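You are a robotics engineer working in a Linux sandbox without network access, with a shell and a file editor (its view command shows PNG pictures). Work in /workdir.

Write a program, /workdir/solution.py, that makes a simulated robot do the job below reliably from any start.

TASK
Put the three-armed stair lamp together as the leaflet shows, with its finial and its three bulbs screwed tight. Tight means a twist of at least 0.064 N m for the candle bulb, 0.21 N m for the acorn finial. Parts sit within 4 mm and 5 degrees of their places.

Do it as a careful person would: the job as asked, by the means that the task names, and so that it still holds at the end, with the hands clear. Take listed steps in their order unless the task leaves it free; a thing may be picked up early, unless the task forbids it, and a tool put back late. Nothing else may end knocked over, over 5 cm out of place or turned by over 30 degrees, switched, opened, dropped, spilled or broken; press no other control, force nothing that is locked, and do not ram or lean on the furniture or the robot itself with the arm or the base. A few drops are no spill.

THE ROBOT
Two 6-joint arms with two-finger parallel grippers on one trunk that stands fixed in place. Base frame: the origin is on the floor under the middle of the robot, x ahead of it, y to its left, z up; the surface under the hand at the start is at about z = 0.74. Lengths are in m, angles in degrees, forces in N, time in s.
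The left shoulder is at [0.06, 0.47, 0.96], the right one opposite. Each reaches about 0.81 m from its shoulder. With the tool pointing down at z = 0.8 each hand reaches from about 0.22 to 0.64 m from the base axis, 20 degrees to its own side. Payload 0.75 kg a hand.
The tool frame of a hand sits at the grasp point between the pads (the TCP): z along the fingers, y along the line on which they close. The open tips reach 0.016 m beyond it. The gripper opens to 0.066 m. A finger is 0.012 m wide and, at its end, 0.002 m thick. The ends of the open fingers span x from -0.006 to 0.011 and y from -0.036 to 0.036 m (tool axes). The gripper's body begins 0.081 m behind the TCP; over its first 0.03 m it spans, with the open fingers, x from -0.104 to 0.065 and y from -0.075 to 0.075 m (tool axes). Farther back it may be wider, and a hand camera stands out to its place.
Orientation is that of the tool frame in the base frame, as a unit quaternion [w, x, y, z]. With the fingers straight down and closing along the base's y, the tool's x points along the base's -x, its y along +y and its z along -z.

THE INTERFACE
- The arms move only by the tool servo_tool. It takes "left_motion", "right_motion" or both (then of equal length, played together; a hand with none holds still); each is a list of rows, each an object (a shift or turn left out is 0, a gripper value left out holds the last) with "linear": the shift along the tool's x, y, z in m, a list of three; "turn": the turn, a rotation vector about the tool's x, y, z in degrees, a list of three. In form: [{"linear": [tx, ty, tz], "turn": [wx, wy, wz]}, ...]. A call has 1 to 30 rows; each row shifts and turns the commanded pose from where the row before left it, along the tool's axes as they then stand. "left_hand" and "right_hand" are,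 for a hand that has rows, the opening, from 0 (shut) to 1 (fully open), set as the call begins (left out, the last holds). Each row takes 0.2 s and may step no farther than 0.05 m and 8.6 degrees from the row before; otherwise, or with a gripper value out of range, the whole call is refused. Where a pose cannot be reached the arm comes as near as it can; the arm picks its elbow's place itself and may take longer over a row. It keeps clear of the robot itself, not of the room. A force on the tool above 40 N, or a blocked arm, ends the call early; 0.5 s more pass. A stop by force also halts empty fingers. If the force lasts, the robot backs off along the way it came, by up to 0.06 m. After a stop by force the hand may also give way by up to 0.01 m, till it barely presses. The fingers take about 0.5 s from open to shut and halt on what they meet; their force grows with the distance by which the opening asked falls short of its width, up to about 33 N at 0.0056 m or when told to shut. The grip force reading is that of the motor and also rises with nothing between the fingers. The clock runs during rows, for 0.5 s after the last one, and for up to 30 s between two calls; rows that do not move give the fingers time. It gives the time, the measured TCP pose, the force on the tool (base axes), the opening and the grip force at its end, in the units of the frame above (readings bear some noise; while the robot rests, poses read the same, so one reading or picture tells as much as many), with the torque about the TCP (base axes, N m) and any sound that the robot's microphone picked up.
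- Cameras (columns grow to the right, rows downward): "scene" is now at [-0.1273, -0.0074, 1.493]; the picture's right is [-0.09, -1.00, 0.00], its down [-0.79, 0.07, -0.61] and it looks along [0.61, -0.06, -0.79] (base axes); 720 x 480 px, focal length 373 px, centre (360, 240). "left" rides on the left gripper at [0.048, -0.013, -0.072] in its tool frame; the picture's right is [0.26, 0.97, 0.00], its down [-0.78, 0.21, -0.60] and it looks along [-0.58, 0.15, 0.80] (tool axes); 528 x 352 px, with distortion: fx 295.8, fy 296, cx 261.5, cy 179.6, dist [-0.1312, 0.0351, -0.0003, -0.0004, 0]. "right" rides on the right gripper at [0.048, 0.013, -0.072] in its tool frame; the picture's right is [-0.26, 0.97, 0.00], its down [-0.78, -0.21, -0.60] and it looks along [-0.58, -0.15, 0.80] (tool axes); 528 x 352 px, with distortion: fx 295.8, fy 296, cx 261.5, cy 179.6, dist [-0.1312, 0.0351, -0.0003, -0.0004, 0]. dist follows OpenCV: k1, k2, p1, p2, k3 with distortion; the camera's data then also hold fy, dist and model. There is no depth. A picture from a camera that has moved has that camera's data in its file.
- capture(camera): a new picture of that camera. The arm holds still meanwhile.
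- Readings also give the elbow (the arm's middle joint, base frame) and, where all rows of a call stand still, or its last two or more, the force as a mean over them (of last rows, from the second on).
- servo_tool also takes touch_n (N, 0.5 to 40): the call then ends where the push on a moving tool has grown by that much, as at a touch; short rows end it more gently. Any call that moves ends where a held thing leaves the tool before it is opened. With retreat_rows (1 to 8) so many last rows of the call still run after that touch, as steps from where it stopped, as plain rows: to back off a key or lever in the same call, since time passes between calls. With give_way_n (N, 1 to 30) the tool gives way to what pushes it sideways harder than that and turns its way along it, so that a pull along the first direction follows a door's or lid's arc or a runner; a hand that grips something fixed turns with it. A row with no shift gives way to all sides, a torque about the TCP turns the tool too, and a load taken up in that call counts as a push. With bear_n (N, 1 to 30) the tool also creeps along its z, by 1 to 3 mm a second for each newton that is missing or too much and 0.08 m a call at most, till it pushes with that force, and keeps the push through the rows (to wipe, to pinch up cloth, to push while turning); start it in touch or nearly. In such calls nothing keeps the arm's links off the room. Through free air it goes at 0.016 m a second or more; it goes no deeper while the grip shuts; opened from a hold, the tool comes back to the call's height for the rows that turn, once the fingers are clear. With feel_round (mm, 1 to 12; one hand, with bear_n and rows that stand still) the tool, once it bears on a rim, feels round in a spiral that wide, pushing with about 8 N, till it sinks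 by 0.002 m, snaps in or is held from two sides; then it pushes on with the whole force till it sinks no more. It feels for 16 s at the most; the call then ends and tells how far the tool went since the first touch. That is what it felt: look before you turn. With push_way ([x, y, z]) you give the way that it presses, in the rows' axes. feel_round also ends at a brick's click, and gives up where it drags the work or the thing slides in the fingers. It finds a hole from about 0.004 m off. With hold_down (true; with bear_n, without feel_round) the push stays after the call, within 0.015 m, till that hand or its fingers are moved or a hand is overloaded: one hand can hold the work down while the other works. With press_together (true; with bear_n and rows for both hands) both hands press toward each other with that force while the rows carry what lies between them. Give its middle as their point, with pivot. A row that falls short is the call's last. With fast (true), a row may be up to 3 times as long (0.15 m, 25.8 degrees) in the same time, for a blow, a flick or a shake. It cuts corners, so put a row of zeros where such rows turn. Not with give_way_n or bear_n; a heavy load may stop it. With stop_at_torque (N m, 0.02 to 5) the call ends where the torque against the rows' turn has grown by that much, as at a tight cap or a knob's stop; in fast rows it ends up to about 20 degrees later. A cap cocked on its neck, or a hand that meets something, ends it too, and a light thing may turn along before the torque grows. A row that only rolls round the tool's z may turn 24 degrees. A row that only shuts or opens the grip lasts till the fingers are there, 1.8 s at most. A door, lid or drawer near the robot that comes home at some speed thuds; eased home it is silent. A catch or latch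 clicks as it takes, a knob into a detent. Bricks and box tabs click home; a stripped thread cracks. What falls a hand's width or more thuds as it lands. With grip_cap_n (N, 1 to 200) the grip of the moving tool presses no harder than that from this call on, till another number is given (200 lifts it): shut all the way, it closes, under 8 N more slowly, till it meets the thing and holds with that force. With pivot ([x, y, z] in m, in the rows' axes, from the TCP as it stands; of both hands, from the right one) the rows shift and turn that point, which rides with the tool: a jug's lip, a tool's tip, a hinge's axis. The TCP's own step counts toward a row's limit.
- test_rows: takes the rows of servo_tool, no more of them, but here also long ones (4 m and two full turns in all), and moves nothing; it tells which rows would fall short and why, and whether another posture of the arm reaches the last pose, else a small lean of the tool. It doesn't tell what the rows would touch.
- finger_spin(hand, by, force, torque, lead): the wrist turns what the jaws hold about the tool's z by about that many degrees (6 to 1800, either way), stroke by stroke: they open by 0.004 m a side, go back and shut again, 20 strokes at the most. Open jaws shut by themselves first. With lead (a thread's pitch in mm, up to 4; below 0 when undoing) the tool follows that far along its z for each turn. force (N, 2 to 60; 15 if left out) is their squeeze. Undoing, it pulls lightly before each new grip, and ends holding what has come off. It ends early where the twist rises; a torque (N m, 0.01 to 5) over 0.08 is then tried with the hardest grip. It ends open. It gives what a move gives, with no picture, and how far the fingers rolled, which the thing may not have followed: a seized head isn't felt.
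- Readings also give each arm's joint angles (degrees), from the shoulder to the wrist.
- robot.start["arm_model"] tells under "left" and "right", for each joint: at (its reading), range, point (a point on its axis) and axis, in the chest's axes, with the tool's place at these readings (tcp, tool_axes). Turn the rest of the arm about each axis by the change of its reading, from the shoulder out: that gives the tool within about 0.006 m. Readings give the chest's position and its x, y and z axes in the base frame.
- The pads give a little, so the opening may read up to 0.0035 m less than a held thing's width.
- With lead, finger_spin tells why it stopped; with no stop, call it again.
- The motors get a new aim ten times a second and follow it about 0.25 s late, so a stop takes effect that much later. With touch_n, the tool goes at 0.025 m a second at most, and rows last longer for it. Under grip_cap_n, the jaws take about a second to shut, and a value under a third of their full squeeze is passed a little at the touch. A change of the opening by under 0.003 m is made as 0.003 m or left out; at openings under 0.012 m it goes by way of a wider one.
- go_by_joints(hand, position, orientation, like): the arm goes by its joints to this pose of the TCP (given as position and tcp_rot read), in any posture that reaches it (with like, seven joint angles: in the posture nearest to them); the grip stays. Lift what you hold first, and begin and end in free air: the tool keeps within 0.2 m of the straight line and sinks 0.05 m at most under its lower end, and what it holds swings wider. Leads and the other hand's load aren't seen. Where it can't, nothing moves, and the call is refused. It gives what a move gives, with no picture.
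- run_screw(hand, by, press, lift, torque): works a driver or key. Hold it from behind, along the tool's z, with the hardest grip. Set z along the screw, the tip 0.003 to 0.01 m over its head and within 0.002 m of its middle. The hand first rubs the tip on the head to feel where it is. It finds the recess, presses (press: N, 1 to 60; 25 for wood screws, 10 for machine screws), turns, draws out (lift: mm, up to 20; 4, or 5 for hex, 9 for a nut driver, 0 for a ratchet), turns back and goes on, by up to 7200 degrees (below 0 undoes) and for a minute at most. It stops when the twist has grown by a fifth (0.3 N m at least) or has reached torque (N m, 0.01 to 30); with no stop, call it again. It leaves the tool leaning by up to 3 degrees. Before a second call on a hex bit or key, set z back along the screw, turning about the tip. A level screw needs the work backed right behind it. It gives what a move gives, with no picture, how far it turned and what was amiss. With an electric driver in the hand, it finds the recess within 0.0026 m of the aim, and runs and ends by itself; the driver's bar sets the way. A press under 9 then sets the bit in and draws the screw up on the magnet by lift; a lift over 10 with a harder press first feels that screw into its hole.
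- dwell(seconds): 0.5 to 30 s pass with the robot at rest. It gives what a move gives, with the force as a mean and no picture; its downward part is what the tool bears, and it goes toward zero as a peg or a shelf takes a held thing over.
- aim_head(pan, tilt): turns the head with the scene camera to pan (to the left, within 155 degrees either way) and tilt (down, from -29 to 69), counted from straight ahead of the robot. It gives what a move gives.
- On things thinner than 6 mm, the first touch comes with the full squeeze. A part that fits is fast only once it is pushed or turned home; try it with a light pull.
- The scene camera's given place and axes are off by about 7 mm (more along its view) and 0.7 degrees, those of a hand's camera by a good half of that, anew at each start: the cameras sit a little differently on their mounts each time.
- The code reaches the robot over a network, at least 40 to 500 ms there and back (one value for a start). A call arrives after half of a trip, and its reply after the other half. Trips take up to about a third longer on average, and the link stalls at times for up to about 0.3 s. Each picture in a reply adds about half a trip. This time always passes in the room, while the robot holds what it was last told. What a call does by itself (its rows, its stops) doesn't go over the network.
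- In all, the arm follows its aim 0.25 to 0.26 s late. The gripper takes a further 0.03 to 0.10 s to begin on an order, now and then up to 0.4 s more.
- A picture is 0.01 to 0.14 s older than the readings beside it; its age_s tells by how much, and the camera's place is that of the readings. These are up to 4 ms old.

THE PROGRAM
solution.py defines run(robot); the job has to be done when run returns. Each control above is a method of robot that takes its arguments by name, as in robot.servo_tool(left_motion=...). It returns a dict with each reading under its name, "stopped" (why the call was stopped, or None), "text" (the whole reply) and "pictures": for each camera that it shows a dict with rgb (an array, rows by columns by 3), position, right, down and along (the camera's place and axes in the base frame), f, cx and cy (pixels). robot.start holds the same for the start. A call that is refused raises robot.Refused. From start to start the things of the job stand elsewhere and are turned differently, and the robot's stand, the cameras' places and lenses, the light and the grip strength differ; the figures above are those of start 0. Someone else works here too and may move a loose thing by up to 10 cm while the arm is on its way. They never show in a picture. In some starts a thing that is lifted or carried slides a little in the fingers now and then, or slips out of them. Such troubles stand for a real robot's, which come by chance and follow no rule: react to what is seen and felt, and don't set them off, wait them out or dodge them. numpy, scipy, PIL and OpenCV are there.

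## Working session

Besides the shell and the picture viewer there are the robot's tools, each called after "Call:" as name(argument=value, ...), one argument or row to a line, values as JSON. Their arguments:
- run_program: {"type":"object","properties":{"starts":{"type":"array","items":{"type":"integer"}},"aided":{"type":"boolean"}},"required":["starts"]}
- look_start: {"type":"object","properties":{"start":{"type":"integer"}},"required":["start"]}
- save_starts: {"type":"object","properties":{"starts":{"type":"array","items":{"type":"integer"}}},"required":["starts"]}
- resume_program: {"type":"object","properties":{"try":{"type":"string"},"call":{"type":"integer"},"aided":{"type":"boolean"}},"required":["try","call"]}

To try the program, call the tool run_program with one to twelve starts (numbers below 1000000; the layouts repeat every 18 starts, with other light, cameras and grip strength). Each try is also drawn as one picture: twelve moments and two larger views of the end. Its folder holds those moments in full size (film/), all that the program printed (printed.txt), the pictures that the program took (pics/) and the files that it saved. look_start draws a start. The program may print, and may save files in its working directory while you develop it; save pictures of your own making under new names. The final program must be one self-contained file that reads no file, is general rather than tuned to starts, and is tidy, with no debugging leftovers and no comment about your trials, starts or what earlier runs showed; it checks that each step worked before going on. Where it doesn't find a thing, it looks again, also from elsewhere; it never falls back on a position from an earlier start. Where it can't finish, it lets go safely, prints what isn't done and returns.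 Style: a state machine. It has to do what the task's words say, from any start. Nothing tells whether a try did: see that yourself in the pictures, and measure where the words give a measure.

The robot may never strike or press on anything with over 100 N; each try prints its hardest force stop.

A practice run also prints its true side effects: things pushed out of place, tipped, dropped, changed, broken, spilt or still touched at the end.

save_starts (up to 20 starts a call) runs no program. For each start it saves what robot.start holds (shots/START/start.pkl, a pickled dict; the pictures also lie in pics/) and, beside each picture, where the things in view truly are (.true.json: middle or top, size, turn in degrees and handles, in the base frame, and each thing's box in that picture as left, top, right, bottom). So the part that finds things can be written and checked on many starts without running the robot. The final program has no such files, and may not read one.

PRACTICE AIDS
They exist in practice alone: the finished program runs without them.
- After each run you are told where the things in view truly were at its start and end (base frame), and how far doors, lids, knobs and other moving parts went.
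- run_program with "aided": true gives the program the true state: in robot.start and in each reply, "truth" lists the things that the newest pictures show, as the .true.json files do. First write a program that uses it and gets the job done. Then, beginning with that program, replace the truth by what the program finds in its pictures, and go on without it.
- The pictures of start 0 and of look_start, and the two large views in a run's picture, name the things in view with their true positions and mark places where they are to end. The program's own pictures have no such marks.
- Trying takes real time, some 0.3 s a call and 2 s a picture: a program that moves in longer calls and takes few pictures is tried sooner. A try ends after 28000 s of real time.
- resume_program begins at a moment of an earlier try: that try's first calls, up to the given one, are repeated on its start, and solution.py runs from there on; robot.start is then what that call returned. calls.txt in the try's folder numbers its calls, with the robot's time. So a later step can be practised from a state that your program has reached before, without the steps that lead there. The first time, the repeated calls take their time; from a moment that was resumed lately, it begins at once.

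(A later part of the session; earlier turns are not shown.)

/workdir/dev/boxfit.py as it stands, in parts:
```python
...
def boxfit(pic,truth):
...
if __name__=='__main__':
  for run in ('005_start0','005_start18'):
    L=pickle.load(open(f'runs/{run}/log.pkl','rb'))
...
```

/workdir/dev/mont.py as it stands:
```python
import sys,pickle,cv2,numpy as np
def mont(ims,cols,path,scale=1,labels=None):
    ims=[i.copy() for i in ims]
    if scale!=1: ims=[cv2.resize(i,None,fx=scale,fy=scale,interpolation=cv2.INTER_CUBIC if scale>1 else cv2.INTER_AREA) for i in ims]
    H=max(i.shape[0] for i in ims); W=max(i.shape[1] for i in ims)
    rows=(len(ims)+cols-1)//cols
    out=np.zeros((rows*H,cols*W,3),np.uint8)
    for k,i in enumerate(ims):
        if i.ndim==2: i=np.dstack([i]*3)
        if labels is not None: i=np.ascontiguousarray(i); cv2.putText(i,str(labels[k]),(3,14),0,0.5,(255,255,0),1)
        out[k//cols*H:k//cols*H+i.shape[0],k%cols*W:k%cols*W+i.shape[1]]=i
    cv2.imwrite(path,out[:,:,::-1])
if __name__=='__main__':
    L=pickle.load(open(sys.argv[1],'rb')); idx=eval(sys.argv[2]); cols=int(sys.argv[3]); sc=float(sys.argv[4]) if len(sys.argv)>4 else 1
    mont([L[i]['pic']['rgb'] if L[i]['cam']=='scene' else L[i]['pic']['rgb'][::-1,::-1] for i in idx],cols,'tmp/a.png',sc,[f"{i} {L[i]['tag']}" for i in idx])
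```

View /workdir/tmp/a.png

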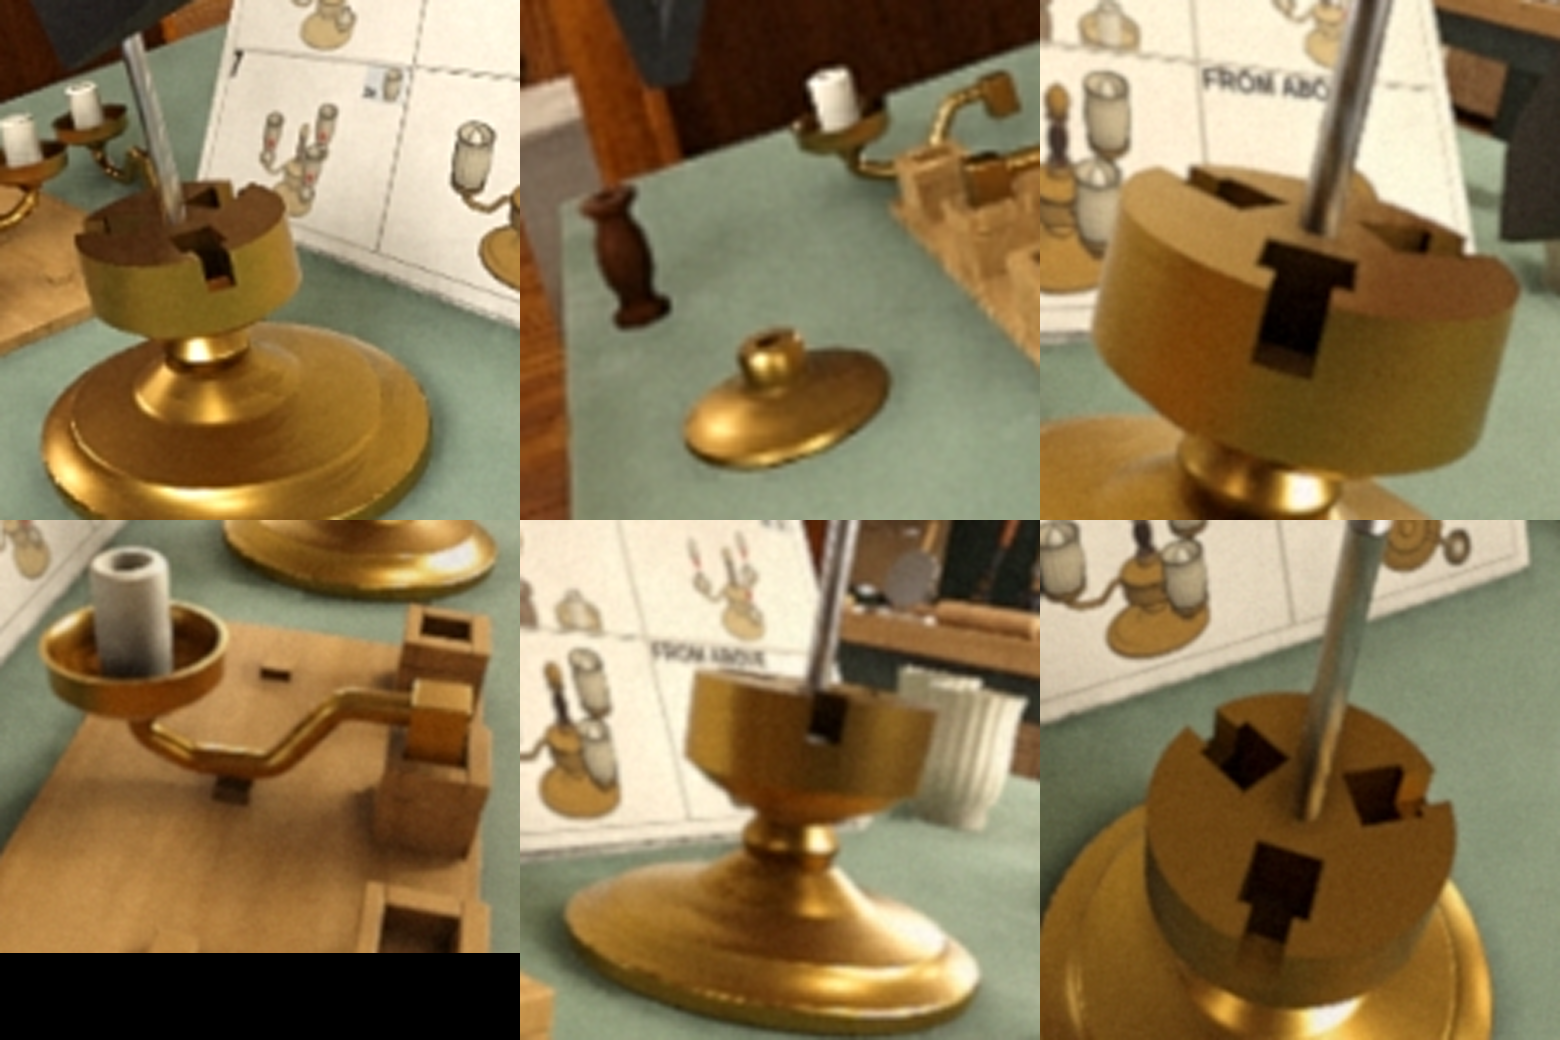

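```bash
cd /workdir; mkdir -p src; cat > src/a_math.py <<'E'
import cv2
import numpy as np
from scipy import ndimage
from scipy.spatial.transform import Rotation

cv2.setNumThreads(1)

MM = 0.001
DEG = np.pi / 180
TABLE_Z = 0.74
UP = np.array([0.0, 0.0, 1.0])


# ---------------------------------------------------------------- poses

def unit(v):
    v = np.asarray(v, float)
    return v / np.maximum(np.linalg.norm(v, axis=-1, keepdims=True), 1e-12)


def norm(v):
    return float(np.linalg.norm(v))


def wrap(angle):
    return (angle + np.pi) % (2 * np.pi) - np.pi


def exp(turn):
    return Rotation.from_rotvec(turn).as_matrix()


def log(R):
    return Rotation.from_matrix(R).as_rotvec()


def pose(R=None, p=(0, 0, 0)):
    T = np.eye(4)
    if R is not None:
        T[:3, :3] = R
    T[:3, 3] = p
    return T


def shift(x=0.0, y=0.0, z=0.0):
    return pose(None, (x, y, z))


def spin(axis, angle):
    """Pose (or stack of poses) turned about the axis 0, 1 or 2."""
    c, s = np.cos(angle), np.sin(angle)
    T = np.zeros(np.shape(angle) + (4, 4)) + np.eye(4)
    i, j = (axis + 1) % 3, (axis + 2) % 3
    T[..., i, i], T[..., i, j], T[..., j, i], T[..., j, j] = c, -s, s, c
    return T


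def rx(angle):
    return spin(0, angle)


def ry(angle):
    return spin(1, angle)


def rz(angle):
    return spin(2, angle)


def inv(T):
    out = np.zeros_like(T)
    out[..., :3, :3] = np.swapaxes(T[..., :3, :3], -1, -2)
    out[..., :3, 3] = -np.einsum('...ij,...j->...i', out[..., :3, :3], T[..., :3, 3])
    out[..., 3, 3] = 1
    return out


def apply(T, points):
    points = np.asarray(points, float)
    if T.ndim == 2:
        return points @ T[:3, :3].T + T[:3, 3]
    return points @ np.swapaxes(T[..., :3, :3], -1, -2) + T[..., None, :3, 3]


def moved(T, by):
    return pose(T[:3, :3], T[:3, 3] + by)


def turned(T, turn, about):
    """T turned by a rotation vector about a point, both in the outer frame."""
    R = exp(turn)
    return pose(R, about - R @ about) @ T


def swing(a, b):
    """The shortest rotation vector that takes direction a to direction b."""
    axis = np.cross(unit(a), unit(b))
    angle = np.arctan2(norm(axis), unit(a) @ unit(b))
    if norm(axis) < 1e-9:
        axis = np.cross(a, (0.6, 0.8, 0.1))
    return unit(axis) * angle


def along(direction, origin=(0, 0, 0)):
    """A pose whose z axis has this direction."""
    return pose(exp(swing(UP, direction)), origin)


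def twist(x):
    """Pose of a small step: three turns, then three shifts."""
    return pose(exp(x[:3]), x[3:6])


def untwist(T):
    return np.r_[log(T[:3, :3]), T[:3, 3]]


def blend(A, B, part):
    turn = log(B[:3, :3] @ A[:3, :3].T)
    return pose(exp(turn * part) @ A[:3, :3], A[:3, 3] + part * (B[:3, 3] - A[:3, 3]))


def gap(A, B):
    """Distance and angle between two poses."""
    return norm(A[:3, 3] - B[:3, 3]), norm(log(A[:3, :3].T @ B[:3, :3]))


def lean(T):
    return float(np.arccos(np.clip(T[2, 2], -1, 1)))


def heading(v):
    return float(np.arctan2(v[1], v[0]))


def nearest_rotation(M):
    u, _, vt = np.linalg.svd(M)
    return u @ vt
E
cat > src/c_solid.py <<'E'


# ---------------------------------------------------------------- solids

GREEN, BRASS, WOOD, WHITE, BROWN, BLACK, STEEL = range(7)
EDGE_STEP = 1.2 * MM


def steps(length, spacing=EDGE_STEP, least=1):
    n = max(least, int(np.ceil(length / spacing - 0.01)))
    return (np.arange(n) + 0.5) / n


def edge_rows(point, tangent, face_a, face_b, convex, sharp):
    """Edge samples: point, tangent, the normals of the two faces, and two flags."""
    shape = np.broadcast_shapes(*(np.shape(v) for v in (point, tangent, face_a, face_b)))
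    columns = [np.broadcast_to(v, shape).reshape(-1, 3) for v in (point, tangent, face_a, face_b)]
    return np.hstack(columns + [np.tile([convex, sharp], (len(columns[0]), 1))])


class Lathe:
    """A turned solid. The outline (radius, height in mm) runs out along the bottom and in along the top."""

    def __init__(self, outline, material, T=np.eye(4), sides=48):
        self.outline = np.array(outline, float) * MM
        self.material, self.T, self.sides = material, T, sides

    def edges(self):
        def ring(r, z, angle):
            r, z, angle = np.broadcast_arrays(r, z, angle)
            return np.stack([r * np.cos(angle), r * np.sin(angle), z], -1)

        corners = self.outline
        runs = np.roll(corners, -1, 0) - corners
        normals = unit(runs[:, ::-1] * [1, -1])
        seams = 2 * np.pi * np.arange(self.sides)[:, None] / self.sides
        half = np.pi / self.sides
        rows = []
        for (r, z), run, before, after in zip(corners, runs, np.roll(normals, 1, 0), normals):
            if r > 0:
                angle = 2 * np.pi * steps(2 * np.pi * r, least=16)
                rows.append(edge_rows(ring(r, z, angle), ring(1, 0, angle + np.pi / 2), ring(*before, angle),
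                                      ring(*after, angle), before[0] * after[1] > before[1] * after[0],
                                      before @ after < 0.75))
            if after[0] > 0.05:
                t = steps(norm(run))
                rows.append(edge_rows(ring(r + t * run[0], z + t * run[1], seams), ring(*unit(run), seams),
                                      ring(*after, seams - half), ring(*after, seams + half), 1, 0))
        return np.vstack(rows)

    def distance(self, points):
        points = apply(inv(self.T), points)
        r, z = np.hypot(points[:, 0], points[:, 1]), points[:, 2]
        best, inside = np.full(len(r), 1.0), np.zeros(len(r), bool)
        for (r0, z0), (r1, z1) in zip(self.outline, np.roll(self.outline, -1, 0)):
            if r0 == 0 and r1 == 0:
                continue
            dr, dz = r1 - r0, z1 - z0
            t = np.clip(((r - r0) * dr + (z - z0) * dz) / (dr * dr + dz * dz), 0, 1)
            best = np.minimum(best, (r - r0 - t * dr) ** 2 + (z - z0 - t * dz) ** 2)
            if dz:
                inside ^= ((z0 > z) != (z1 > z)) & (r < r0 + (z - z0) * dr / dz)
        return np.sqrt(best) * np.where(inside, -1, 1)


class Block:
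    """A box between the given limits in mm; as a hollow, it is cut out of the other solids."""

    def __init__(self, x, y, z, material, T=np.eye(4), hollow=False):
        limits = np.array([x, y, z], float) * MM
        self.half = (limits[:, 1] - limits[:, 0]) / 2
        self.material, self.T, self.hollow = material, T @ shift(*limits.mean(1)), hollow

    def edges(self):
        axes, rows = np.eye(3), []
        for k in range(3):
            run = (2 * steps(2 * self.half[k]) - 1)[:, None] * self.half[k] * axes[k]
            for a in (axes[k - 1], -axes[k - 1]):
                for b in (axes[k - 2], -axes[k - 2]):
                    points = run + (a + b) * self.half
                    if self.hollow:
                        rows.append(edge_rows(points, axes[k], a, -b, 1, 1))
                        rows.append(edge_rows(points, axes[k], b, -a, 1, 1))
                    else:
                        rows.append(edge_rows(points, axes[k], a, b, 1, 1))
        return np.vstack(rows)

    def distance(self, points):
        q = np.abs(apply(inv(self.T), points)) - self.half
        return np.linalg.norm(np.maximum(q, 0), axis=1) + np.minimum(q.max(1), 0)


def tube(path, radius, material):
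    """Round-ended pieces along a path of (x, z) points in mm."""
    pieces = []
    for (x0, z0), (x1, z1) in zip(path, path[1:]):
        length = np.hypot(x1 - x0, z1 - z0)
        cap = [(radius * np.sin(a), radius * np.cos(a)) for a in np.arange(4) * np.pi / 6]
        outline = [(r, -h) for r, h in cap] + [(r, length + h) for r, h in cap[::-1]]
        pieces.append(Lathe(outline, material, along((x1 - x0, 0, z1 - z0), (x0 * MM, 0, z0 * MM)), 32))
    return pieces


class Shape:
    """A part made of solids, with its edges, a distance field and sample points on its skin."""

    def __init__(self, solids, grid=1.0 * MM):
        self.solids = solids
        rows = self.raw_edges()
        self.kept = self.real_edges(rows)
        rows = rows[self.kept]
        self.point, self.tangent, self.face_a, self.face_b = (rows[:, i:i + 3] for i in (0, 3, 6, 9))
        self.convex, self.sharp, self.material = rows[:, 12] > 0, rows[:, 13] > 0, rows[:, 14].astype(int)
        low, high = self.point.min(0), self.point.max(0)
        self.centre = (low + high) / 2
        self.radius = float(np.linalg.norm(self.point - self.centre, axis=1).max())
        self.grid, self.origin = grid, low - 4 * MM
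        size = np.ceil((high + 4 * MM - self.origin) / grid).astype(int) + 1
        layer = np.indices(size[1:]).reshape(2, -1).T
        self.field = np.array([self.exact_distance(self.origin + grid * np.c_[np.full(len(layer), i), layer])
                               for i in range(size[0])], np.float32).reshape(size)

    def raw_edges(self):
        rows = []
        for solid in self.solids:
            e = solid.edges()
            vectors = (e[:, 3:12].reshape(-1, 3) @ solid.T[:3, :3].T).reshape(-1, 9)
            rows.append(np.c_[apply(solid.T, e[:, :3]), vectors, e[:, 12:], np.full(len(e), solid.material)])
        return np.vstack(rows)

    def real_edges(self, rows):
        """Those samples that lie on the skin, with air outside both their faces."""
        point, a, b = rows[:, :3], rows[:, 6:9], rows[:, 9:12]
        inward = np.where(rows[:, 12:13] > 0, -0.3 * MM, 0.3 * MM)
        keep = self.exact_distance(point - 0.3 * MM * unit(a + b)) < 0
        for first, second in ((a, b), (b, a)):
            beside = inward * unit(second - first * np.sum(first * second, 1, keepdims=True)) * rows[:, 13:14]
            keep &= self.exact_distance(point + 0.3 * MM * first + beside) > 0.1 * MM
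        return keep

    def exact_distance(self, points):
        best = np.full(len(points), 1.0)
        for solid in self.solids:
            d = solid.distance(points)
            best = np.maximum(best, -d) if getattr(solid, 'hollow', False) else np.minimum(best, d)
        return best

    def distance(self, points):
        """Distance from the skin (below 0 inside); outside the field it is estimated from its border."""
        cells = (points.reshape(-1, 3) - self.origin) / self.grid
        clipped = np.clip(cells, 0, np.array(self.field.shape) - 1)
        inner = ndimage.map_coordinates(self.field, clipped.T, order=1, prefilter=False)
        outer = np.linalg.norm(cells - clipped, axis=1) * self.grid
        far = np.sqrt(np.maximum(inner - 4 * MM, 0) ** 2 + (outer + 4 * MM) ** 2)
        return np.where(outer > 0, np.maximum(far, inner), inner).reshape(points.shape[:-1])

    def blocks(self, points, eye, start=1.5 * MM):
        """Whether the part stands between each point and the eye (all in the part's frame)."""
        way = unit(eye - points)
        middle = np.sum((self.centre - points) * way, 1)
        chord = self.radius ** 2 - np.sum((self.centre - points) ** 2, 1) + middle ** 2
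        chord = np.sqrt(np.maximum(chord, 0))
        t = np.maximum(middle - chord, start)
        end = np.minimum(middle + chord, np.linalg.norm(eye - points, axis=1))
        hit = np.zeros(len(points), bool)
        live = np.flatnonzero(t < end)
        while len(live):
            d = self.distance(points[live] + t[live, None] * way[live])
            hit[live[d < -0.15 * MM]] = True
            t[live] += np.maximum(d, 1.5 * MM)
            live = live[(t[live] < end[live]) & ~hit[live]]
        return hit
E
cat > dev/geo.py <<'E'
# parametric geometry for calibration (mm)
G=dict(
 foot=dict(r1=70,z1=4,r2=67,z2=9,r3=56,z3=15,r4=54,z4=19,r5=26,z5=30,r6=13,z6=44,r7=15,z7=49,r8=12,z8=54,r9=28,z9=61,hr=36,h0=66,h1=92,rod=4,p0=11,p1=28,pw=8.5,nw=5,nz=78),
 cover=dict(z1=2.5,r2=30,z2=7,r3=11,z3=17,r4=11.5,z4=22,r5=10,hole=4.5),
 column=dict(r0=13,z1=6,r2=9,z2=12,r3=13.5,z3=33,r4=9,z4=49,r5=13,z5=55,r6=13,hole=4.5),
 finial=dict(r0=11,z1=3,r2=8,z2=7,r3=12.5,z3=11,z4=18,r5=12.5,z5=27,r6=7,z6=34,hole=4),
 bulb=dict(r0=3,z1=2,r1=5,z2=14,r2=7.5,r3=11,z3=23,z4=35,r5=12.5,z5=48,r6=8,z6=62,r7=3,z7=72),
 shade=dict(r0=20,z1=8,r1=20.5,r2=25,z2=18,r3=28,z3=35,r4=27.5,z4=55,r5=27,z5=68,r6=29,wall=2),
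 arm=dict(bx0=-96,bx1=-80,bw=8,bz0=-46,bz1=-26,tr=4,tz=-33,x1=-62,x2=-38,z2=-60,x3=-18,z3=-62,x4=-3,z4=-50,cr=26,c0=-36,c1=-25,cb=-42,sr=9,hole=5.5,cw=1.5,cf=-34),
 bholder=dict(hy=60,hr=5.5),
 aholder=dict(t=8,px=80,py=-42,ow=16,iw=9,h=35,sy=15,sw=6,sh=12))
def solids(n,g):
    g=type('g',(),g)
    if n=='foot':
        S=[Lathe([(0,0),(70,0),(g.r1,g.z1),(g.r2,g.z2),(g.r3,g.z3),(g.r4,g.z4),(g.r5,g.z5),(g.r6,g.z6),(g.r7,g.z7),(g.r8,g.z8),(g.r9,g.z9),(g.hr,g.h0),(g.hr,g.h1),(0,g.h1)],BRASS,sides=64)]
        for k in range(3):
            T=rz(k*2*np.pi/3+SLOT0)
            S+=[Block((g.p0,g.p1),(-g.pw,g.pw),(g.h0+3,g.h1),BRASS,T,True),Block((g.p1-2,g.hr),(-g.nw,g.nw),(g.nz,g.h1),BRASS,T,True)]
            S+=[Block((g.p0,g.p1),(-g.pw,g.pw),(g.h1-1,g.h1+30),BRASS,T,True),Block((g.p1-2,g.hr+20),(-g.nw,g.nw),(g.nz,g.h1+30),BRASS,T,True)]
        return S+[Lathe([(0,g.h1-2),(g.rod,g.h1-2),(g.rod,188),(0,188)],STEEL)]
    if n=='cover': return [Lathe([(g.hole,0),(39,0),(39,g.z1),(g.r2,g.z2),(g.r3,g.z3),(g.r4,g.z4),(g.r5,28),(g.hole,28)],BRASS,sides=64)]
    if n=='column': return [Lathe([(g.hole,0),(g.r0,0),(g.r0,g.z1),(g.r2,g.z2),(g.r3,g.z3),(g.r4,g.z4),(g.r5,g.z5),(g.r6,60),(g.hole,60)],BROWN)]
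    if n=='finial': return [Lathe([(0,12),(g.hole,12),(g.hole,0),(g.r0,0),(g.r0,g.z1),(g.r2,g.z2),(g.r3,g.z3),(14.5,g.z4),(g.r5,g.z5),(g.r6,g.z6),(0,38)],BRASS)]
    if n=='bulb': return [Lathe([(0,0),(g.r0,0),(g.r1,g.z1),(g.r1,g.z2+1),(0,g.z2+1)],STEEL),Lathe([(0,g.z2),(g.r2,g.z2),(g.r3,g.z3),(13.5,g.z4),(g.r5,g.z5),(g.r6,g.z6),(g.r7,g.z7),(0,74)],WHITE)]
    if n=='shade':
        o=[(g.r0,0),(g.r1,g.z1),(g.r2,g.z2),(g.r3,g.z3),(g.r4,g.z4),(g.r5,g.z5),(g.r6,80)]
        return [Lathe(o+[(r-g.wall,z) for r,z in o[::-1]],WHITE)]
    if n=='arm':
        return [Block((g.bx0,g.bx1),(-g.bw,g.bw),(g.bz0,g.bz1),BRASS)]+tube([(g.bx1-2,g.tz),(g.x1,g.tz),(g.x2,g.z2),(g.x3,g.z3),(g.x4,g.z4),(0,g.cb)],g.tr,BRASS)+[
          Lathe([(0,g.cb),(8,g.cb),(g.cr,g.c0),(g.cr,g.c1),(g.cr-g.cw,g.c1),(g.cr-g.cw,g.cf),(0,g.cf)],BRASS),
          Lathe([(0,g.cf-1),(g.sr,g.cf-1),(g.sr,0),(g.hole,0),(g.hole,-15),(0,-15)],WHITE)]
    if n=='bholder':
        S=[Block((-100,100),(-22,22),(0,20),WOOD)]
        for k in(-1,0,1):
            b=Lathe([(0,5),(g.hr,5),(g.hr,20),(0,20)],WOOD,shift(k*g.hy*MM)); S.append(Bore(b))
        return S
    if n=='aholder':
        S=[Block((-118,118),(-69,69),(0,g.t),WOOD)]
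        for k in(-1,0,1):
            T=shift(k*g.px*MM)
            S+=[Block((-g.ow,g.ow),(g.py-g.ow,g.py+g.ow),(g.t-1,g.h),WOOD,T),Block((-g.iw,g.iw),(g.py-g.iw,g.py+g.iw),(g.t+5,g.h),WOOD,T,True),Block((-g.iw,g.iw),(g.py-g.iw,g.py+g.iw),(g.t+5,g.h+9),WOOD,T,True),Block((-g.sw,g.sw),(g.sy-g.sw,g.sy+g.sw),(g.t-1,g.sh),WOOD,T)]
        return S
SLOT0=0
class Bore:
    hollow=True
    def __init__(s,l): s.l=l; s.T=l.T; s.material=l.material
    def edges(s):
        r,z=s.l.outline[2]; a=2*np.pi*steps(2*np.pi*r,least=16); d=np.c_[np.cos(a),np.sin(a),0*a]
        return edge_rows(d*r+[0,0,z],np.cross(UP,d),UP,-d,1,1)
    def distance(s,p):
        p=apply(inv(s.T),p); return np.maximum(np.hypot(p[:,0],p[:,1])-s.l.outline[2][0],s.l.outline[0][1]-p[:,2])
E
python3 - <<'E'
import time
for f in('src/a_math.py','src/c_solid.py','dev/geo.py'): exec(open(f).read())
for n in G:
    t=time.time(); s=Shape(solids(n,G[n]),(2 if n in('aholder','bholder') else 1.5 if n=='foot' else 1)*MM); print(n,len(s.point),s.field.shape,round(time.time()-t,2))
E
```

```text
foot 14224 (100, 100, 132) 1.28
cover 3412 (87, 87, 37) 0.04
column 3083 (36, 36, 69) 0.02
finial 2557 (38, 38, 47) 0.02
bulb 3696 (36, 36, 83) 0.02
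shade 5194 (67, 67, 89) 0.06
arm 6791 (131, 61, 75) 0.4
bholder 971 (105, 27, 15) 0.01
aholder 2224 (124, 75, 23) 0.22
```

```bash
cd /workdir; python3 - <<'E'
import json
__name__='x'
exec(open('dev/boxfit.py').read())
import sys; sys.path.insert(0,'dev')
from mont import mont
def table(rgb):
    v=cv2.blur(rgb,(5,5))[::4,::4].reshape(-1,3).astype(float)+1
    a=np.log(v[:,0]/v[:,1]); b=np.log(v[:,2]/v[:,1])
    m=(v[:,1]>60)&(v[:,1]<235)&(a<.02)&(a>-.45)&(b<.1)&(b>-.4)&(a+b<-.12)
    return np.median(v[m],0),m.mean()
H=np.zeros((200,200)); 
for i in range(18):
    s=pickle.load(open(f'shots/{i}/start.pkl','rb')); o=f'{i:2d}'
    for c in('left','right','scene'):
        t,f=table(s['pictures'][c]['rgb']); o+=f' | {t.round()} {np.log(t[[0,2]]/t[1]).round(2)} {f:.2f}'
    print(o)
for run in('005_start0',):
  L=pickle.load(open(f'runs/{run}/log.pkl','rb'))
  print([(tuple(np.log(table(e['pic']['rgb'])[0][[0,2]]/table(e['pic']['rgb'])[0][1]).round(2).tolist()),int(table(e['pic']['rgb'])[0][1])) for e in L[1:23]])
E
```

```text
 0 | [139. 148. 116.] [-0.06 -0.24] 0.39 | [143. 156. 129.] [-0.09 -0.19] 0.49 | [135. 149. 121.] [-0.1  -0.21] 0.20
 1 | [128. 142. 119.] [-0.1  -0.18] 0.37 | [152. 170. 148.] [-0.11 -0.14] 0.45 | [130. 144. 120.] [-0.1  -0.18] 0.19
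 2 | [113. 123. 103.] [-0.08 -0.18] 0.34 | [155. 172. 150.] [-0.1  -0.14] 0.43 | [137. 157. 135.] [-0.14 -0.15] 0.18
 3 | [127. 139. 114.] [-0.09 -0.2 ] 0.40 | [138. 149. 123.] [-0.08 -0.19] 0.43 | [130. 139. 112.] [-0.07 -0.22] 0.18
 4 | [146. 157. 131.] [-0.07 -0.18] 0.36 | [147. 162. 138.] [-0.1  -0.16] 0.43 | [165. 179. 154.] [-0.08 -0.15] 0.11
 5 | [123. 134. 111.] [-0.09 -0.19] 0.40 | [159. 174. 144.] [-0.09 -0.19] 0.50 | [145. 157. 132.] [-0.08 -0.17] 0.10
 6 | [130. 147. 123.] [-0.12 -0.18] 0.37 | [152. 169. 141.] [-0.11 -0.18] 0.45 | [142. 153. 124.] [-0.07 -0.21] 0.11
 7 | [137. 150. 123.] [-0.09 -0.2 ] 0.34 | [165. 174. 141.] [-0.05 -0.21] 0.43 | [180. 189. 158.] [-0.05 -0.18] 0.10
 8 | [133. 142. 115.] [-0.07 -0.21] 0.38 | [140. 158. 127.] [-0.12 -0.22] 0.47 | [142. 156. 134.] [-0.09 -0.15] 0.18
 9 | [144. 157. 130.] [-0.09 -0.19] 0.39 | [143. 160. 137.] [-0.11 -0.16] 0.47 | [150. 158. 129.] [-0.05 -0.2 ] 0.14
10 | [139. 152. 131.] [-0.09 -0.15] 0.42 | [154. 172. 150.] [-0.11 -0.14] 0.43 | [153. 166. 138.] [-0.08 -0.18] 0.12
11 | [117. 136. 115.] [-0.15 -0.17] 0.38 | [169. 182. 155.] [-0.07 -0.16] 0.40 | [148. 160. 134.] [-0.08 -0.18] 0.14
12 | [139. 145. 113.] [-0.04 -0.25] 0.34 | [161. 173. 139.] [-0.07 -0.22] 0.45 | [172. 179. 142.] [-0.04 -0.23] 0.15
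13 | [121. 130. 105.] [-0.07 -0.21] 0.39 | [157. 171. 143.] [-0.09 -0.18] 0.43 | [132. 147. 122.] [-0.11 -0.19] 0.18
14 | [144. 155. 127.] [-0.07 -0.2 ] 0.46 | [137. 151. 126.] [-0.1  -0.18] 0.43 | [138. 151. 125.] [-0.09 -0.19] 0.16
15 | [110. 120.  99.] [-0.09 -0.19] 0.30 | [128. 131. 105.] [-0.02 -0.22] 0.38 | [131. 142. 116.] [-0.08 -0.2 ] 0.11
16 | [120. 128.  99.] [-0.06 -0.26] 0.37 | [129. 143. 118.] [-0.1  -0.19] 0.43 | [135. 145. 118.] [-0.07 -0.21] 0.15
17 | [125. 138. 115.] [-0.1  -0.18] 0.36 | [144. 163. 140.] [-0.12 -0.15] 0.46 | [158. 173. 148.] [-0.09 -0.16] 0.14
[((-0.05, -0.26), 130), ((-0.06, -0.24), 139), ((-0.06, -0.24), 140), ((-0.05, -0.24), 132), ((-0.06, -0.25), 137), ((-0.06, -0.24), 145), ((-0.06, -0.24), 135), ((-0.05, -0.23), 157), ((-0.06, -0.24), 141), ((-0.05, -0.23), 156), ((-0.06, -0.24), 143), ((-0.06, -0.25), 134), ((-0.05, -0.24), 155), ((-0.06, -0.23), 134), ((-0.06, -0.25), 138), ((-0.05, -0.24), 152), ((-0.05, -0.22), 138), ((-0.06, -0.24), 130), ((-0.06, -0.22), 148), ((-0.06, -0.25), 144), ((-0.05, -0.25), 151), ((-0.05, -0.23), 159)]
```

```bash
cd /workdir; cat > src/e_view.py <<'E'


# ---------------------------------------------------------------- pictures

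def table_colour(rgb):
    """Median colour of the green table top, or None where too little of it shows."""
    v = cv2.blur(rgb, (5, 5))[::4, ::4].reshape(-1, 3) + 1.0
    a, b = np.log(v[:, 0] / v[:, 1]), np.log(v[:, 2] / v[:, 1])
    green = (v[:, 1] > 60) & (v[:, 1] < 235) & (a < 0.01) & (a > -0.4) & (b < 0.05) & (b > -0.4) & (a + b < -0.14)
    return np.median(v[green], 0) if green.mean() > 0.02 else None


class View:
    """One picture with its camera: lens, pose T in the base frame, and what each pixel is made of."""

    def __init__(self, picture, T, tint=None):
        self.rgb = np.ascontiguousarray(picture['rgb'])
        self.height, self.width = self.rgb.shape[:2]
        self.focal = np.array([picture['f'], picture.get('fy', picture['f'])])
        self.middle = np.array([picture['cx'], picture['cy']]) - 0.5
        self.dist = np.array(picture.get('dist', np.zeros(5)), float)
        self.T = T
        table = table_colour(self.rgb)
        table = np.array([137.0, 150.0, 124.0]) if table is None else table
        self.tint = table / table[1] if tint is None else tint
        colour = cv2.GaussianBlur(self.rgb.astype(np.float32), (0, 0), 0.7) / np.float32(self.tint * table[1])
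        r, g, b = cv2.split(colour)
        self.signal = cv2.merge([(r + g + b) / 3, 2.0 * (r - g), 1.2 * (g - b)])
        self.share = material_shares(colour)
        self.hidden = np.zeros((self.height, self.width), np.uint8)

    def project(self, points):
        """Pixels of points given in the camera's frame."""
        xy = points[..., :2] / np.maximum(points[..., 2:], 0.005)
        k1, k2, p1, p2, _ = self.dist
        x, y = xy[..., 0], xy[..., 1]
        r2 = np.minimum(x * x + y * y, 2.5)
        bend = 1 + r2 * (k1 + k2 * r2)
        return self.middle + self.focal * np.stack([x * bend + 2 * p1 * x * y + p2 * (r2 + 2 * x * x),
                                                    y * bend + 2 * p2 * x * y + p1 * (r2 + 2 * y * y)], -1)

    def pixels(self, points):
        return self.project(apply(inv(self.T), points))

    def rays(self, pixels):
        """Directions in the base frame through these pixels."""
        seen = (np.asarray(pixels, float) - self.middle) / self.focal
        xy = seen
        for _ in range(6):
            r2 = np.sum(xy * xy, -1, keepdims=True)
            xy = seen / (1 + r2 * (self.dist[0] + self.dist[1] * r2))
        return unit(np.concatenate([xy, np.ones_like(xy[..., :1])], -1) @ self.T[:3, :3].T)

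    def on_level(self, pixels, z):
        """Where the rays through these pixels meet the level plane at height z."""
        rays = self.rays(pixels)
        return self.T[:3, 3] + rays * ((z - self.T[2, 3]) / np.minimum(rays[..., 2:], -1e-3))

    def clear(self, pixels, margin=2):
        """Whether pixels lie in the picture and not behind the robot."""
        u, v = np.rint(pixels[..., 0]).astype(int), np.rint(pixels[..., 1]).astype(int)
        inside = (u >= margin) & (u < self.width - margin) & (v >= margin) & (v < self.height - margin)
        return inside & (self.hidden[np.clip(v, 0, self.height - 1), np.clip(u, 0, self.width - 1)] == 0)

    def share_at(self, pixels, material):
        u = np.clip(np.rint(pixels[..., 0]).astype(int), 0, self.width - 1)
        v = np.clip(np.rint(pixels[..., 1]).astype(int), 0, self.height - 1)
        return self.share[v, u, material]


# ---------------------------------------------------------------- fitting shapes to pictures

class Contour:
    """The edges of a shape that a view should show, and where the picture has them."""

    def __init__(self, view, shape, T, others=(), spacing=3.0):
        self.view, self.shape = view, shape
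        local = inv(view.T) @ T
        eye = inv(local)[:3, 3]
        a = np.sum(shape.face_a * (eye - shape.point), 1)
        b = np.sum(shape.face_b * (eye - shape.point), 1)
        rim = (a * b < 0) & shape.convex
        index = np.flatnonzero(rim | (shape.sharp & (a > 0) & (b > 0)))
        points = apply(local, shape.point[index])
        pixels = view.project(points)
        keep = view.clear(pixels, 3) & (points[:, 2] > 0.02)
        index, pixels = index[keep], pixels[keep]
        outward = unit(shape.face_a[index] + shape.face_b[index])
        lifted = shape.point[index] + 0.3 * MM * outward
        keep = ~shape.blocks(lifted, eye)
        for other, place in others:
            into = inv(place) @ T
            keep[keep] = ~other.blocks(apply(into, lifted[keep]), apply(into, eye), 2.5 * MM)
        cells = (pixels[keep] // spacing).astype(int) @ [1, 1000]
        chosen = np.flatnonzero(keep)[np.unique(cells, return_index=True)[1]]
        self.index = index[chosen]
        self.point, self.rim, self.material = shape.point[self.index], rim[self.index], shape.material[self.index]
        pixels = pixels[chosen]
        run = unit(view.project(apply(local, self.point + 0.1 * MM * shape.tangent[self.index])) - pixels)
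        out = view.project(apply(local, self.point + 0.1 * MM * outward[chosen])) - pixels
        self.normal = run[:, ::-1] * [1, -1]
        self.normal *= np.where(np.sum(self.normal * out, 1) < 0, -1, 1)[:, None]
        self.found = pixels
        self.weight = np.zeros(len(pixels))

    def search(self, T, reach):
        """Looks across each edge, up to reach pixels either way, for the likeliest change of colour."""
        view, count = self.view, len(self.point)
        if not count:
            return
        pixels = view.pixels(apply(T, self.point))
        offsets = np.arange(-int(np.ceil(reach)) - 2, int(np.ceil(reach)) + 3)
        line = pixels[:, None] + offsets[:, None] * self.normal[:, None]
        signal = cv2.remap(view.signal, line.astype(np.float32), None, cv2.INTER_LINEAR, borderMode=cv2.BORDER_REPLICATE)
        change = np.linalg.norm(signal[:, 2:] - signal[:, :-2], axis=2)
        before, here, after = change[:, :-2], change[:, 1:-1], change[:, 2:]
        peak = (here >= before) & (here > after)
        at = offsets[2:-2] + 0.5 * (after - before) / np.maximum(2 * here - before - after, 1e-6) * peak
        contrast = here / (0.25 + signal[:, 2:-2, 0])
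        own = view.share_at(line, self.material[:, None])
        inner, outer = np.maximum(own[:, :-4], own[:, 1:-3]), own[:, 4:]
        likely = np.where(self.rim[:, None], (0.15 + 0.85 * inner) * (1 - 0.5 * outer),
                          0.1 + 0.5 * np.minimum(inner, outer))
        quality = peak * likely * contrast ** 2 / (contrast ** 2 + 0.1 ** 2) * view.clear(line[:, 2:-2])
        best = np.argmax(quality * np.exp(-0.5 * (at / (0.7 * reach)) ** 2), 1)
        rows = np.arange(count)
        self.found = pixels + (at[rows, best] * peak[rows, best])[:, None] * self.normal
        self.weight = quality[rows, best]

    def misses(self, T, camera=None):
        camera = self.view.T if camera is None else camera
        return np.sum((self.view.project(apply(inv(camera) @ T, self.point)) - self.found) * self.normal, 1)

    def slopes(self, T):
        """How the misses change as the shape turns about the base's origin and shifts."""
        points = apply(T, self.point)
        here = self.view.pixels(points)
        by_shift = np.stack([np.sum((self.view.pixels(points + 1e-5 * e) - here) * self.normal, 1)
                             for e in np.eye(3)], 1) / 1e-5
        return np.hstack([np.cross(points, by_shift), by_shift])

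    def support(self, T):
        """Share of the expected edges that the picture bears out, from 0 to 1."""
        if not len(self.point):
            return 0.0
        met = np.minimum(self.weight / np.where(self.rim, 0.4, 0.3), 1) * np.exp(-0.5 * (self.misses(T) / 1.0) ** 2)
        worth = np.where(self.rim, 1.0, 0.4)
        return float(met @ worth / worth.sum())
E
cat > dev/col0.py <<'E'
def material_shares(colour):
    r,g,b=cv2.split(colour+np.float32(0.03))
    A,B,Lm=np.log(r/g),np.log(b/g),np.log(g)
    def G_(a,b_,l,sa,sb,sl): return np.exp(-.5*(((A-a)/sa)**2+((B-b_)/sb)**2+((Lm-l)/sl)**2))/(sa*sb*sl)
    P=np.zeros(A.shape+(7,),np.float32)
    P[...,GREEN]=G_(0,0,-.1,.04,.06,.4)*3
    P[...,BRASS]=G_(.42,-.85,-.3,.15,.35,.6)+G_(.15,-.3,.4,.08,.2,.15)*.1
    P[...,WOOD]=G_(.42,-.35,-.2,.08,.12,.4)*.5
    P[...,WHITE]=G_(.12,.1,.25,.05,.08,.3)
    P[...,BROWN]=G_(.75,-.3,-1.7,.2,.3,.4)*.3
    P[...,BLACK]=G_(.1,.15,-1.3,.07,.1,.45)
    P/=P.sum(2,keepdims=True)+1e-3
    P[...,STEEL]=1-P[...,GREEN]-.5*P[...,BRASS]
    w=P[...,BRASS]+P[...,WOOD]
    P[...,BRASS]=P[...,BRASS]+.4*P[...,WOOD]; P[...,WOOD]=P[...,WOOD]+.4*(w-P[...,WOOD])
    return P
E
cat > dev/cal.py <<'E'
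import sys,pickle,time,json,os
sys.path.insert(0,'/workdir/dev')
from mont import mont
for f in('src/a_math.py','src/c_solid.py','dev/geo.py','dev/col0.py','src/e_view.py'): exec(open('/workdir/'+f).read())
np.set_printoptions(precision=3,suppress=True,linewidth=200)
if os.path.exists('/workdir/dev/G.json'):
    for n,g in json.load(open('/workdir/dev/G.json')).items(): G[n].update({k:v for k,v in g.items() if k in G[n]})
def build(): return {n:Shape(solids(n,G[n]),(2 if n in('aholder','bholder') else 1.5 if n=='foot' else 1)*MM) for n in G}
SH=build()
NM={'lamp foot':'foot','lamp arm':'arm','fluted shade':'shade','hub cover':'cover','turned column':'column','candle bulb':'bulb','acorn finial':'finial','bulb holder':'bholder','arm holder':'aholder'}
def camT(pic): return pose(nearest_rotation(np.array([pic['right'],pic['down'],pic['along']]).T),pic['position'])
def readT(e,h):
    q=e['read'][h+'_tcp_rot']; return pose(Rotation.from_quat([q[1],q[2],q[3],q[0]]).as_matrix(),e['read'][h+'_position'])
def darkmask(v):
    m=(cv2.blur(v.share[...,BLACK],(5,5))>.5).astype(np.uint8); m=cv2.morphologyEx(m,cv2.MORPH_OPEN,np.ones((9,9),np.uint8))
    n,lab,st,_=cv2.connectedComponentsWithStats(m); m=np.isin(lab,[i for i in range(1,n) if st[i,4]>5000]).astype(np.uint8)
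    v.hidden=cv2.dilate(m,np.ones((7,7),np.uint8))
def draw(v,items,scale=2,crop=None,flip=True,found=False):
    im=cv2.resize(v.rgb,None,fx=scale,fy=scale,interpolation=cv2.INTER_CUBIC)
    for sh,T in items:
        c=Contour(v,sh,T,[o for o in items if o[1] is not T],spacing=2)
        for p,r in zip(v.pixels(apply(T,c.point)),c.rim): 
            x,y=np.rint((p+.5)*scale-.5).astype(int); im[max(y,0):y+1+(scale>2),max(x,0):x+1+(scale>2)]=(255,0,255) if r else (0,255,255)
    if crop is not None: x0,y0,x1,y1=(np.array(crop)*scale).astype(int); im=im[max(y0,0):y1,max(x0,0):x1]
    return np.ascontiguousarray(im[::-1,::-1]) if flip else im
E
python3 - <<'E'
exec(open('/workdir/dev/cal.py').read())
s=pickle.load(open('shots/0/start.pkl','rb'))
pal=np.array([[0,200,0],[255,200,0],[160,100,60],[255,255,255],[200,0,0],[0,0,120]])
out=[]
L=pickle.load(open('runs/005_start0/log.pkl','rb'))
for i in (1,4,20,30):
    v=View(L[i]['pic'],np.eye(4)); darkmask(v)
    out.append(np.clip(v.share[...,:6]@pal,0,255).astype(np.uint8)[::-1,::-1])
mont(out,2,'tmp/a.png')
E
```

```text
(no output)
```

View /workdir/tmp/a.png

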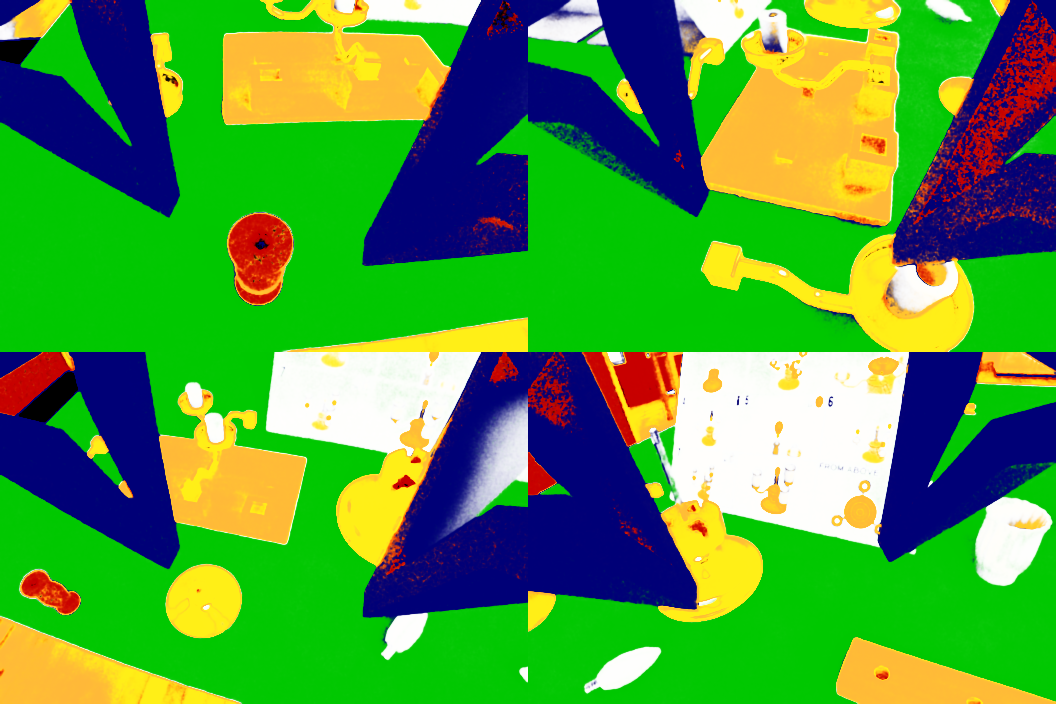

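```bash
cd /workdir; cat >> dev/cal.py <<'E'
def truth_items(tr,lying=False):
    out=[]
    for t in tr:
        n=NM.get(t['name'])
        if n is None: continue
        c=np.array(t['centre']); Z=rz(t['yaw']*DEG)
        if n=='arm':
            if t['tilt']>5: continue
            T=shift(*c)@Z@ry(t['tilt']*DEG*ARMT)@shift(*-SH[n].centre)
        elif n in('bulb','finial'): continue
        else: T=shift(c[0],c[1],.74)@Z
        out.append([n,T])
    return out
ARMT=1
def alltruth(L):
    tr={}
    for e in L:
        for t in e['truth']: tr[(t['name'],tuple(np.round(t['centre'],2)))]=t
    return list(tr.values())
def contours(v,items,spacing=3):
    out=[]
    its=[(SH[n],T) for n,T in items]
    for k,(sh,T) in enumerate(its):
        pc=apply(inv(v.T)@T,sh.centre)
        if pc[2]<-.05 or pc[2]>.6: continue
        near=[o for o in its if o[1] is not T and norm(o[1][:3,3]-T[:3,3])<.25]
        c=Contour(v,sh,T,near,spacing)
        if len(c.point)>3: out.append((k,c))
    return out
def skew(p): return np.array([[0,-p[2],p[1]],[p[2],0,-p[0]],[-p[1],p[0],0]])
def adj(T):
    A=np.zeros((6,6)); A[:3,:3]=A[3:,3:]=T[:3,:3]; A[3:,:3]=skew(T[:3,3])@T[:3,:3]; return A
def fitcams(vs,tools,items,reaches,prior=(.1,.02),offs=None):
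    # shared offset in tool frame for all views
    X=np.eye(4); base=[v.T.copy() for v in vs]
    for it,reach in enumerate(reaches):
        if it%2==0: CS=[contours(v,items,max(3,reach/3)) for v in vs]
        for cs in CS:
            for k,c in cs: c.search(items[k][1],reach)
        for _ in range(2):
            H=np.diag([1/prior[0]**2]*3+[1/prior[1]**2]*3); g=-H@untwist(X)
            for v,Tt,cs in zip(vs,tools,CS):
                for k,c in cs:
                    r=c.misses(items[k][1]); J=-c.slopes(items[k][1])@adj(Tt)
                    w=c.weight/(1+(r/(reach/3))**2)/9
                    H+=J.T@(J*w[:,None]); g-=J.T@(w*r)
            X=twist(np.linalg.solve(H,g))@X
            for v,Tt,B in zip(vs,tools,base): v.T=Tt@X@inv(Tt)@B
    return X,np.linalg.inv(H),CS
E
cat > dev/c1.py <<'E'
exec(open('/workdir/dev/cal.py').read())
res={}
for run in('005_start0','005_start18'):
    L=pickle.load(open(f'runs/{run}/log.pkl','rb')); items=truth_items(alltruth(L))
    for h in('left','right'):
        idx=[i for i,e in enumerate(L) if e['cam']==h and i<35]
        vs=[View(L[i]['pic'],camT(L[i]['pic'])) for i in idx]
        for v in vs: darkmask(v)
        tools=[readT(L[i],h) for i in idx]
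        X,_,_=fitcams(vs,tools,items,[40,40,30,30,20,20,14,14,10,10])
        x=untwist(X); print(run,h,x[:3]/DEG,x[3:]/MM)
        for i,v,Tt in zip(idx,vs,tools):
            X,C,CS=fitcams([v],[Tt],items,[14,14,10,10,7,7,5,5,3,3],(.02,.005))
            res[run,i]=v.T
        if run=='005_start0' and h=='left': mont([draw(vs[idx.index(i)],[(SH[n],T) for n,T in items],1.5) for i in(4,8,14,20)],2,'tmp/a.png')
pickle.dump(res,open('dev/cams.pkl','wb'))
E
time python3 dev/c1.py
```

```text
005_start0 left [ 0.488 -2.788 -0.619] [-1.245  1.667 -1.782]
005_start0 right [-0.533 -0.324  3.724] [ 0.734 -0.569 -0.6  ]
005_start18 left [ 0.311 -2.357 -0.635] [-3.981  0.205 -2.406]
005_start18 right [-0.113 -0.267  4.026] [-5.598  2.541  6.161]
real	0m21.067s
user	0m20.792s
sys	0m0.440s
```

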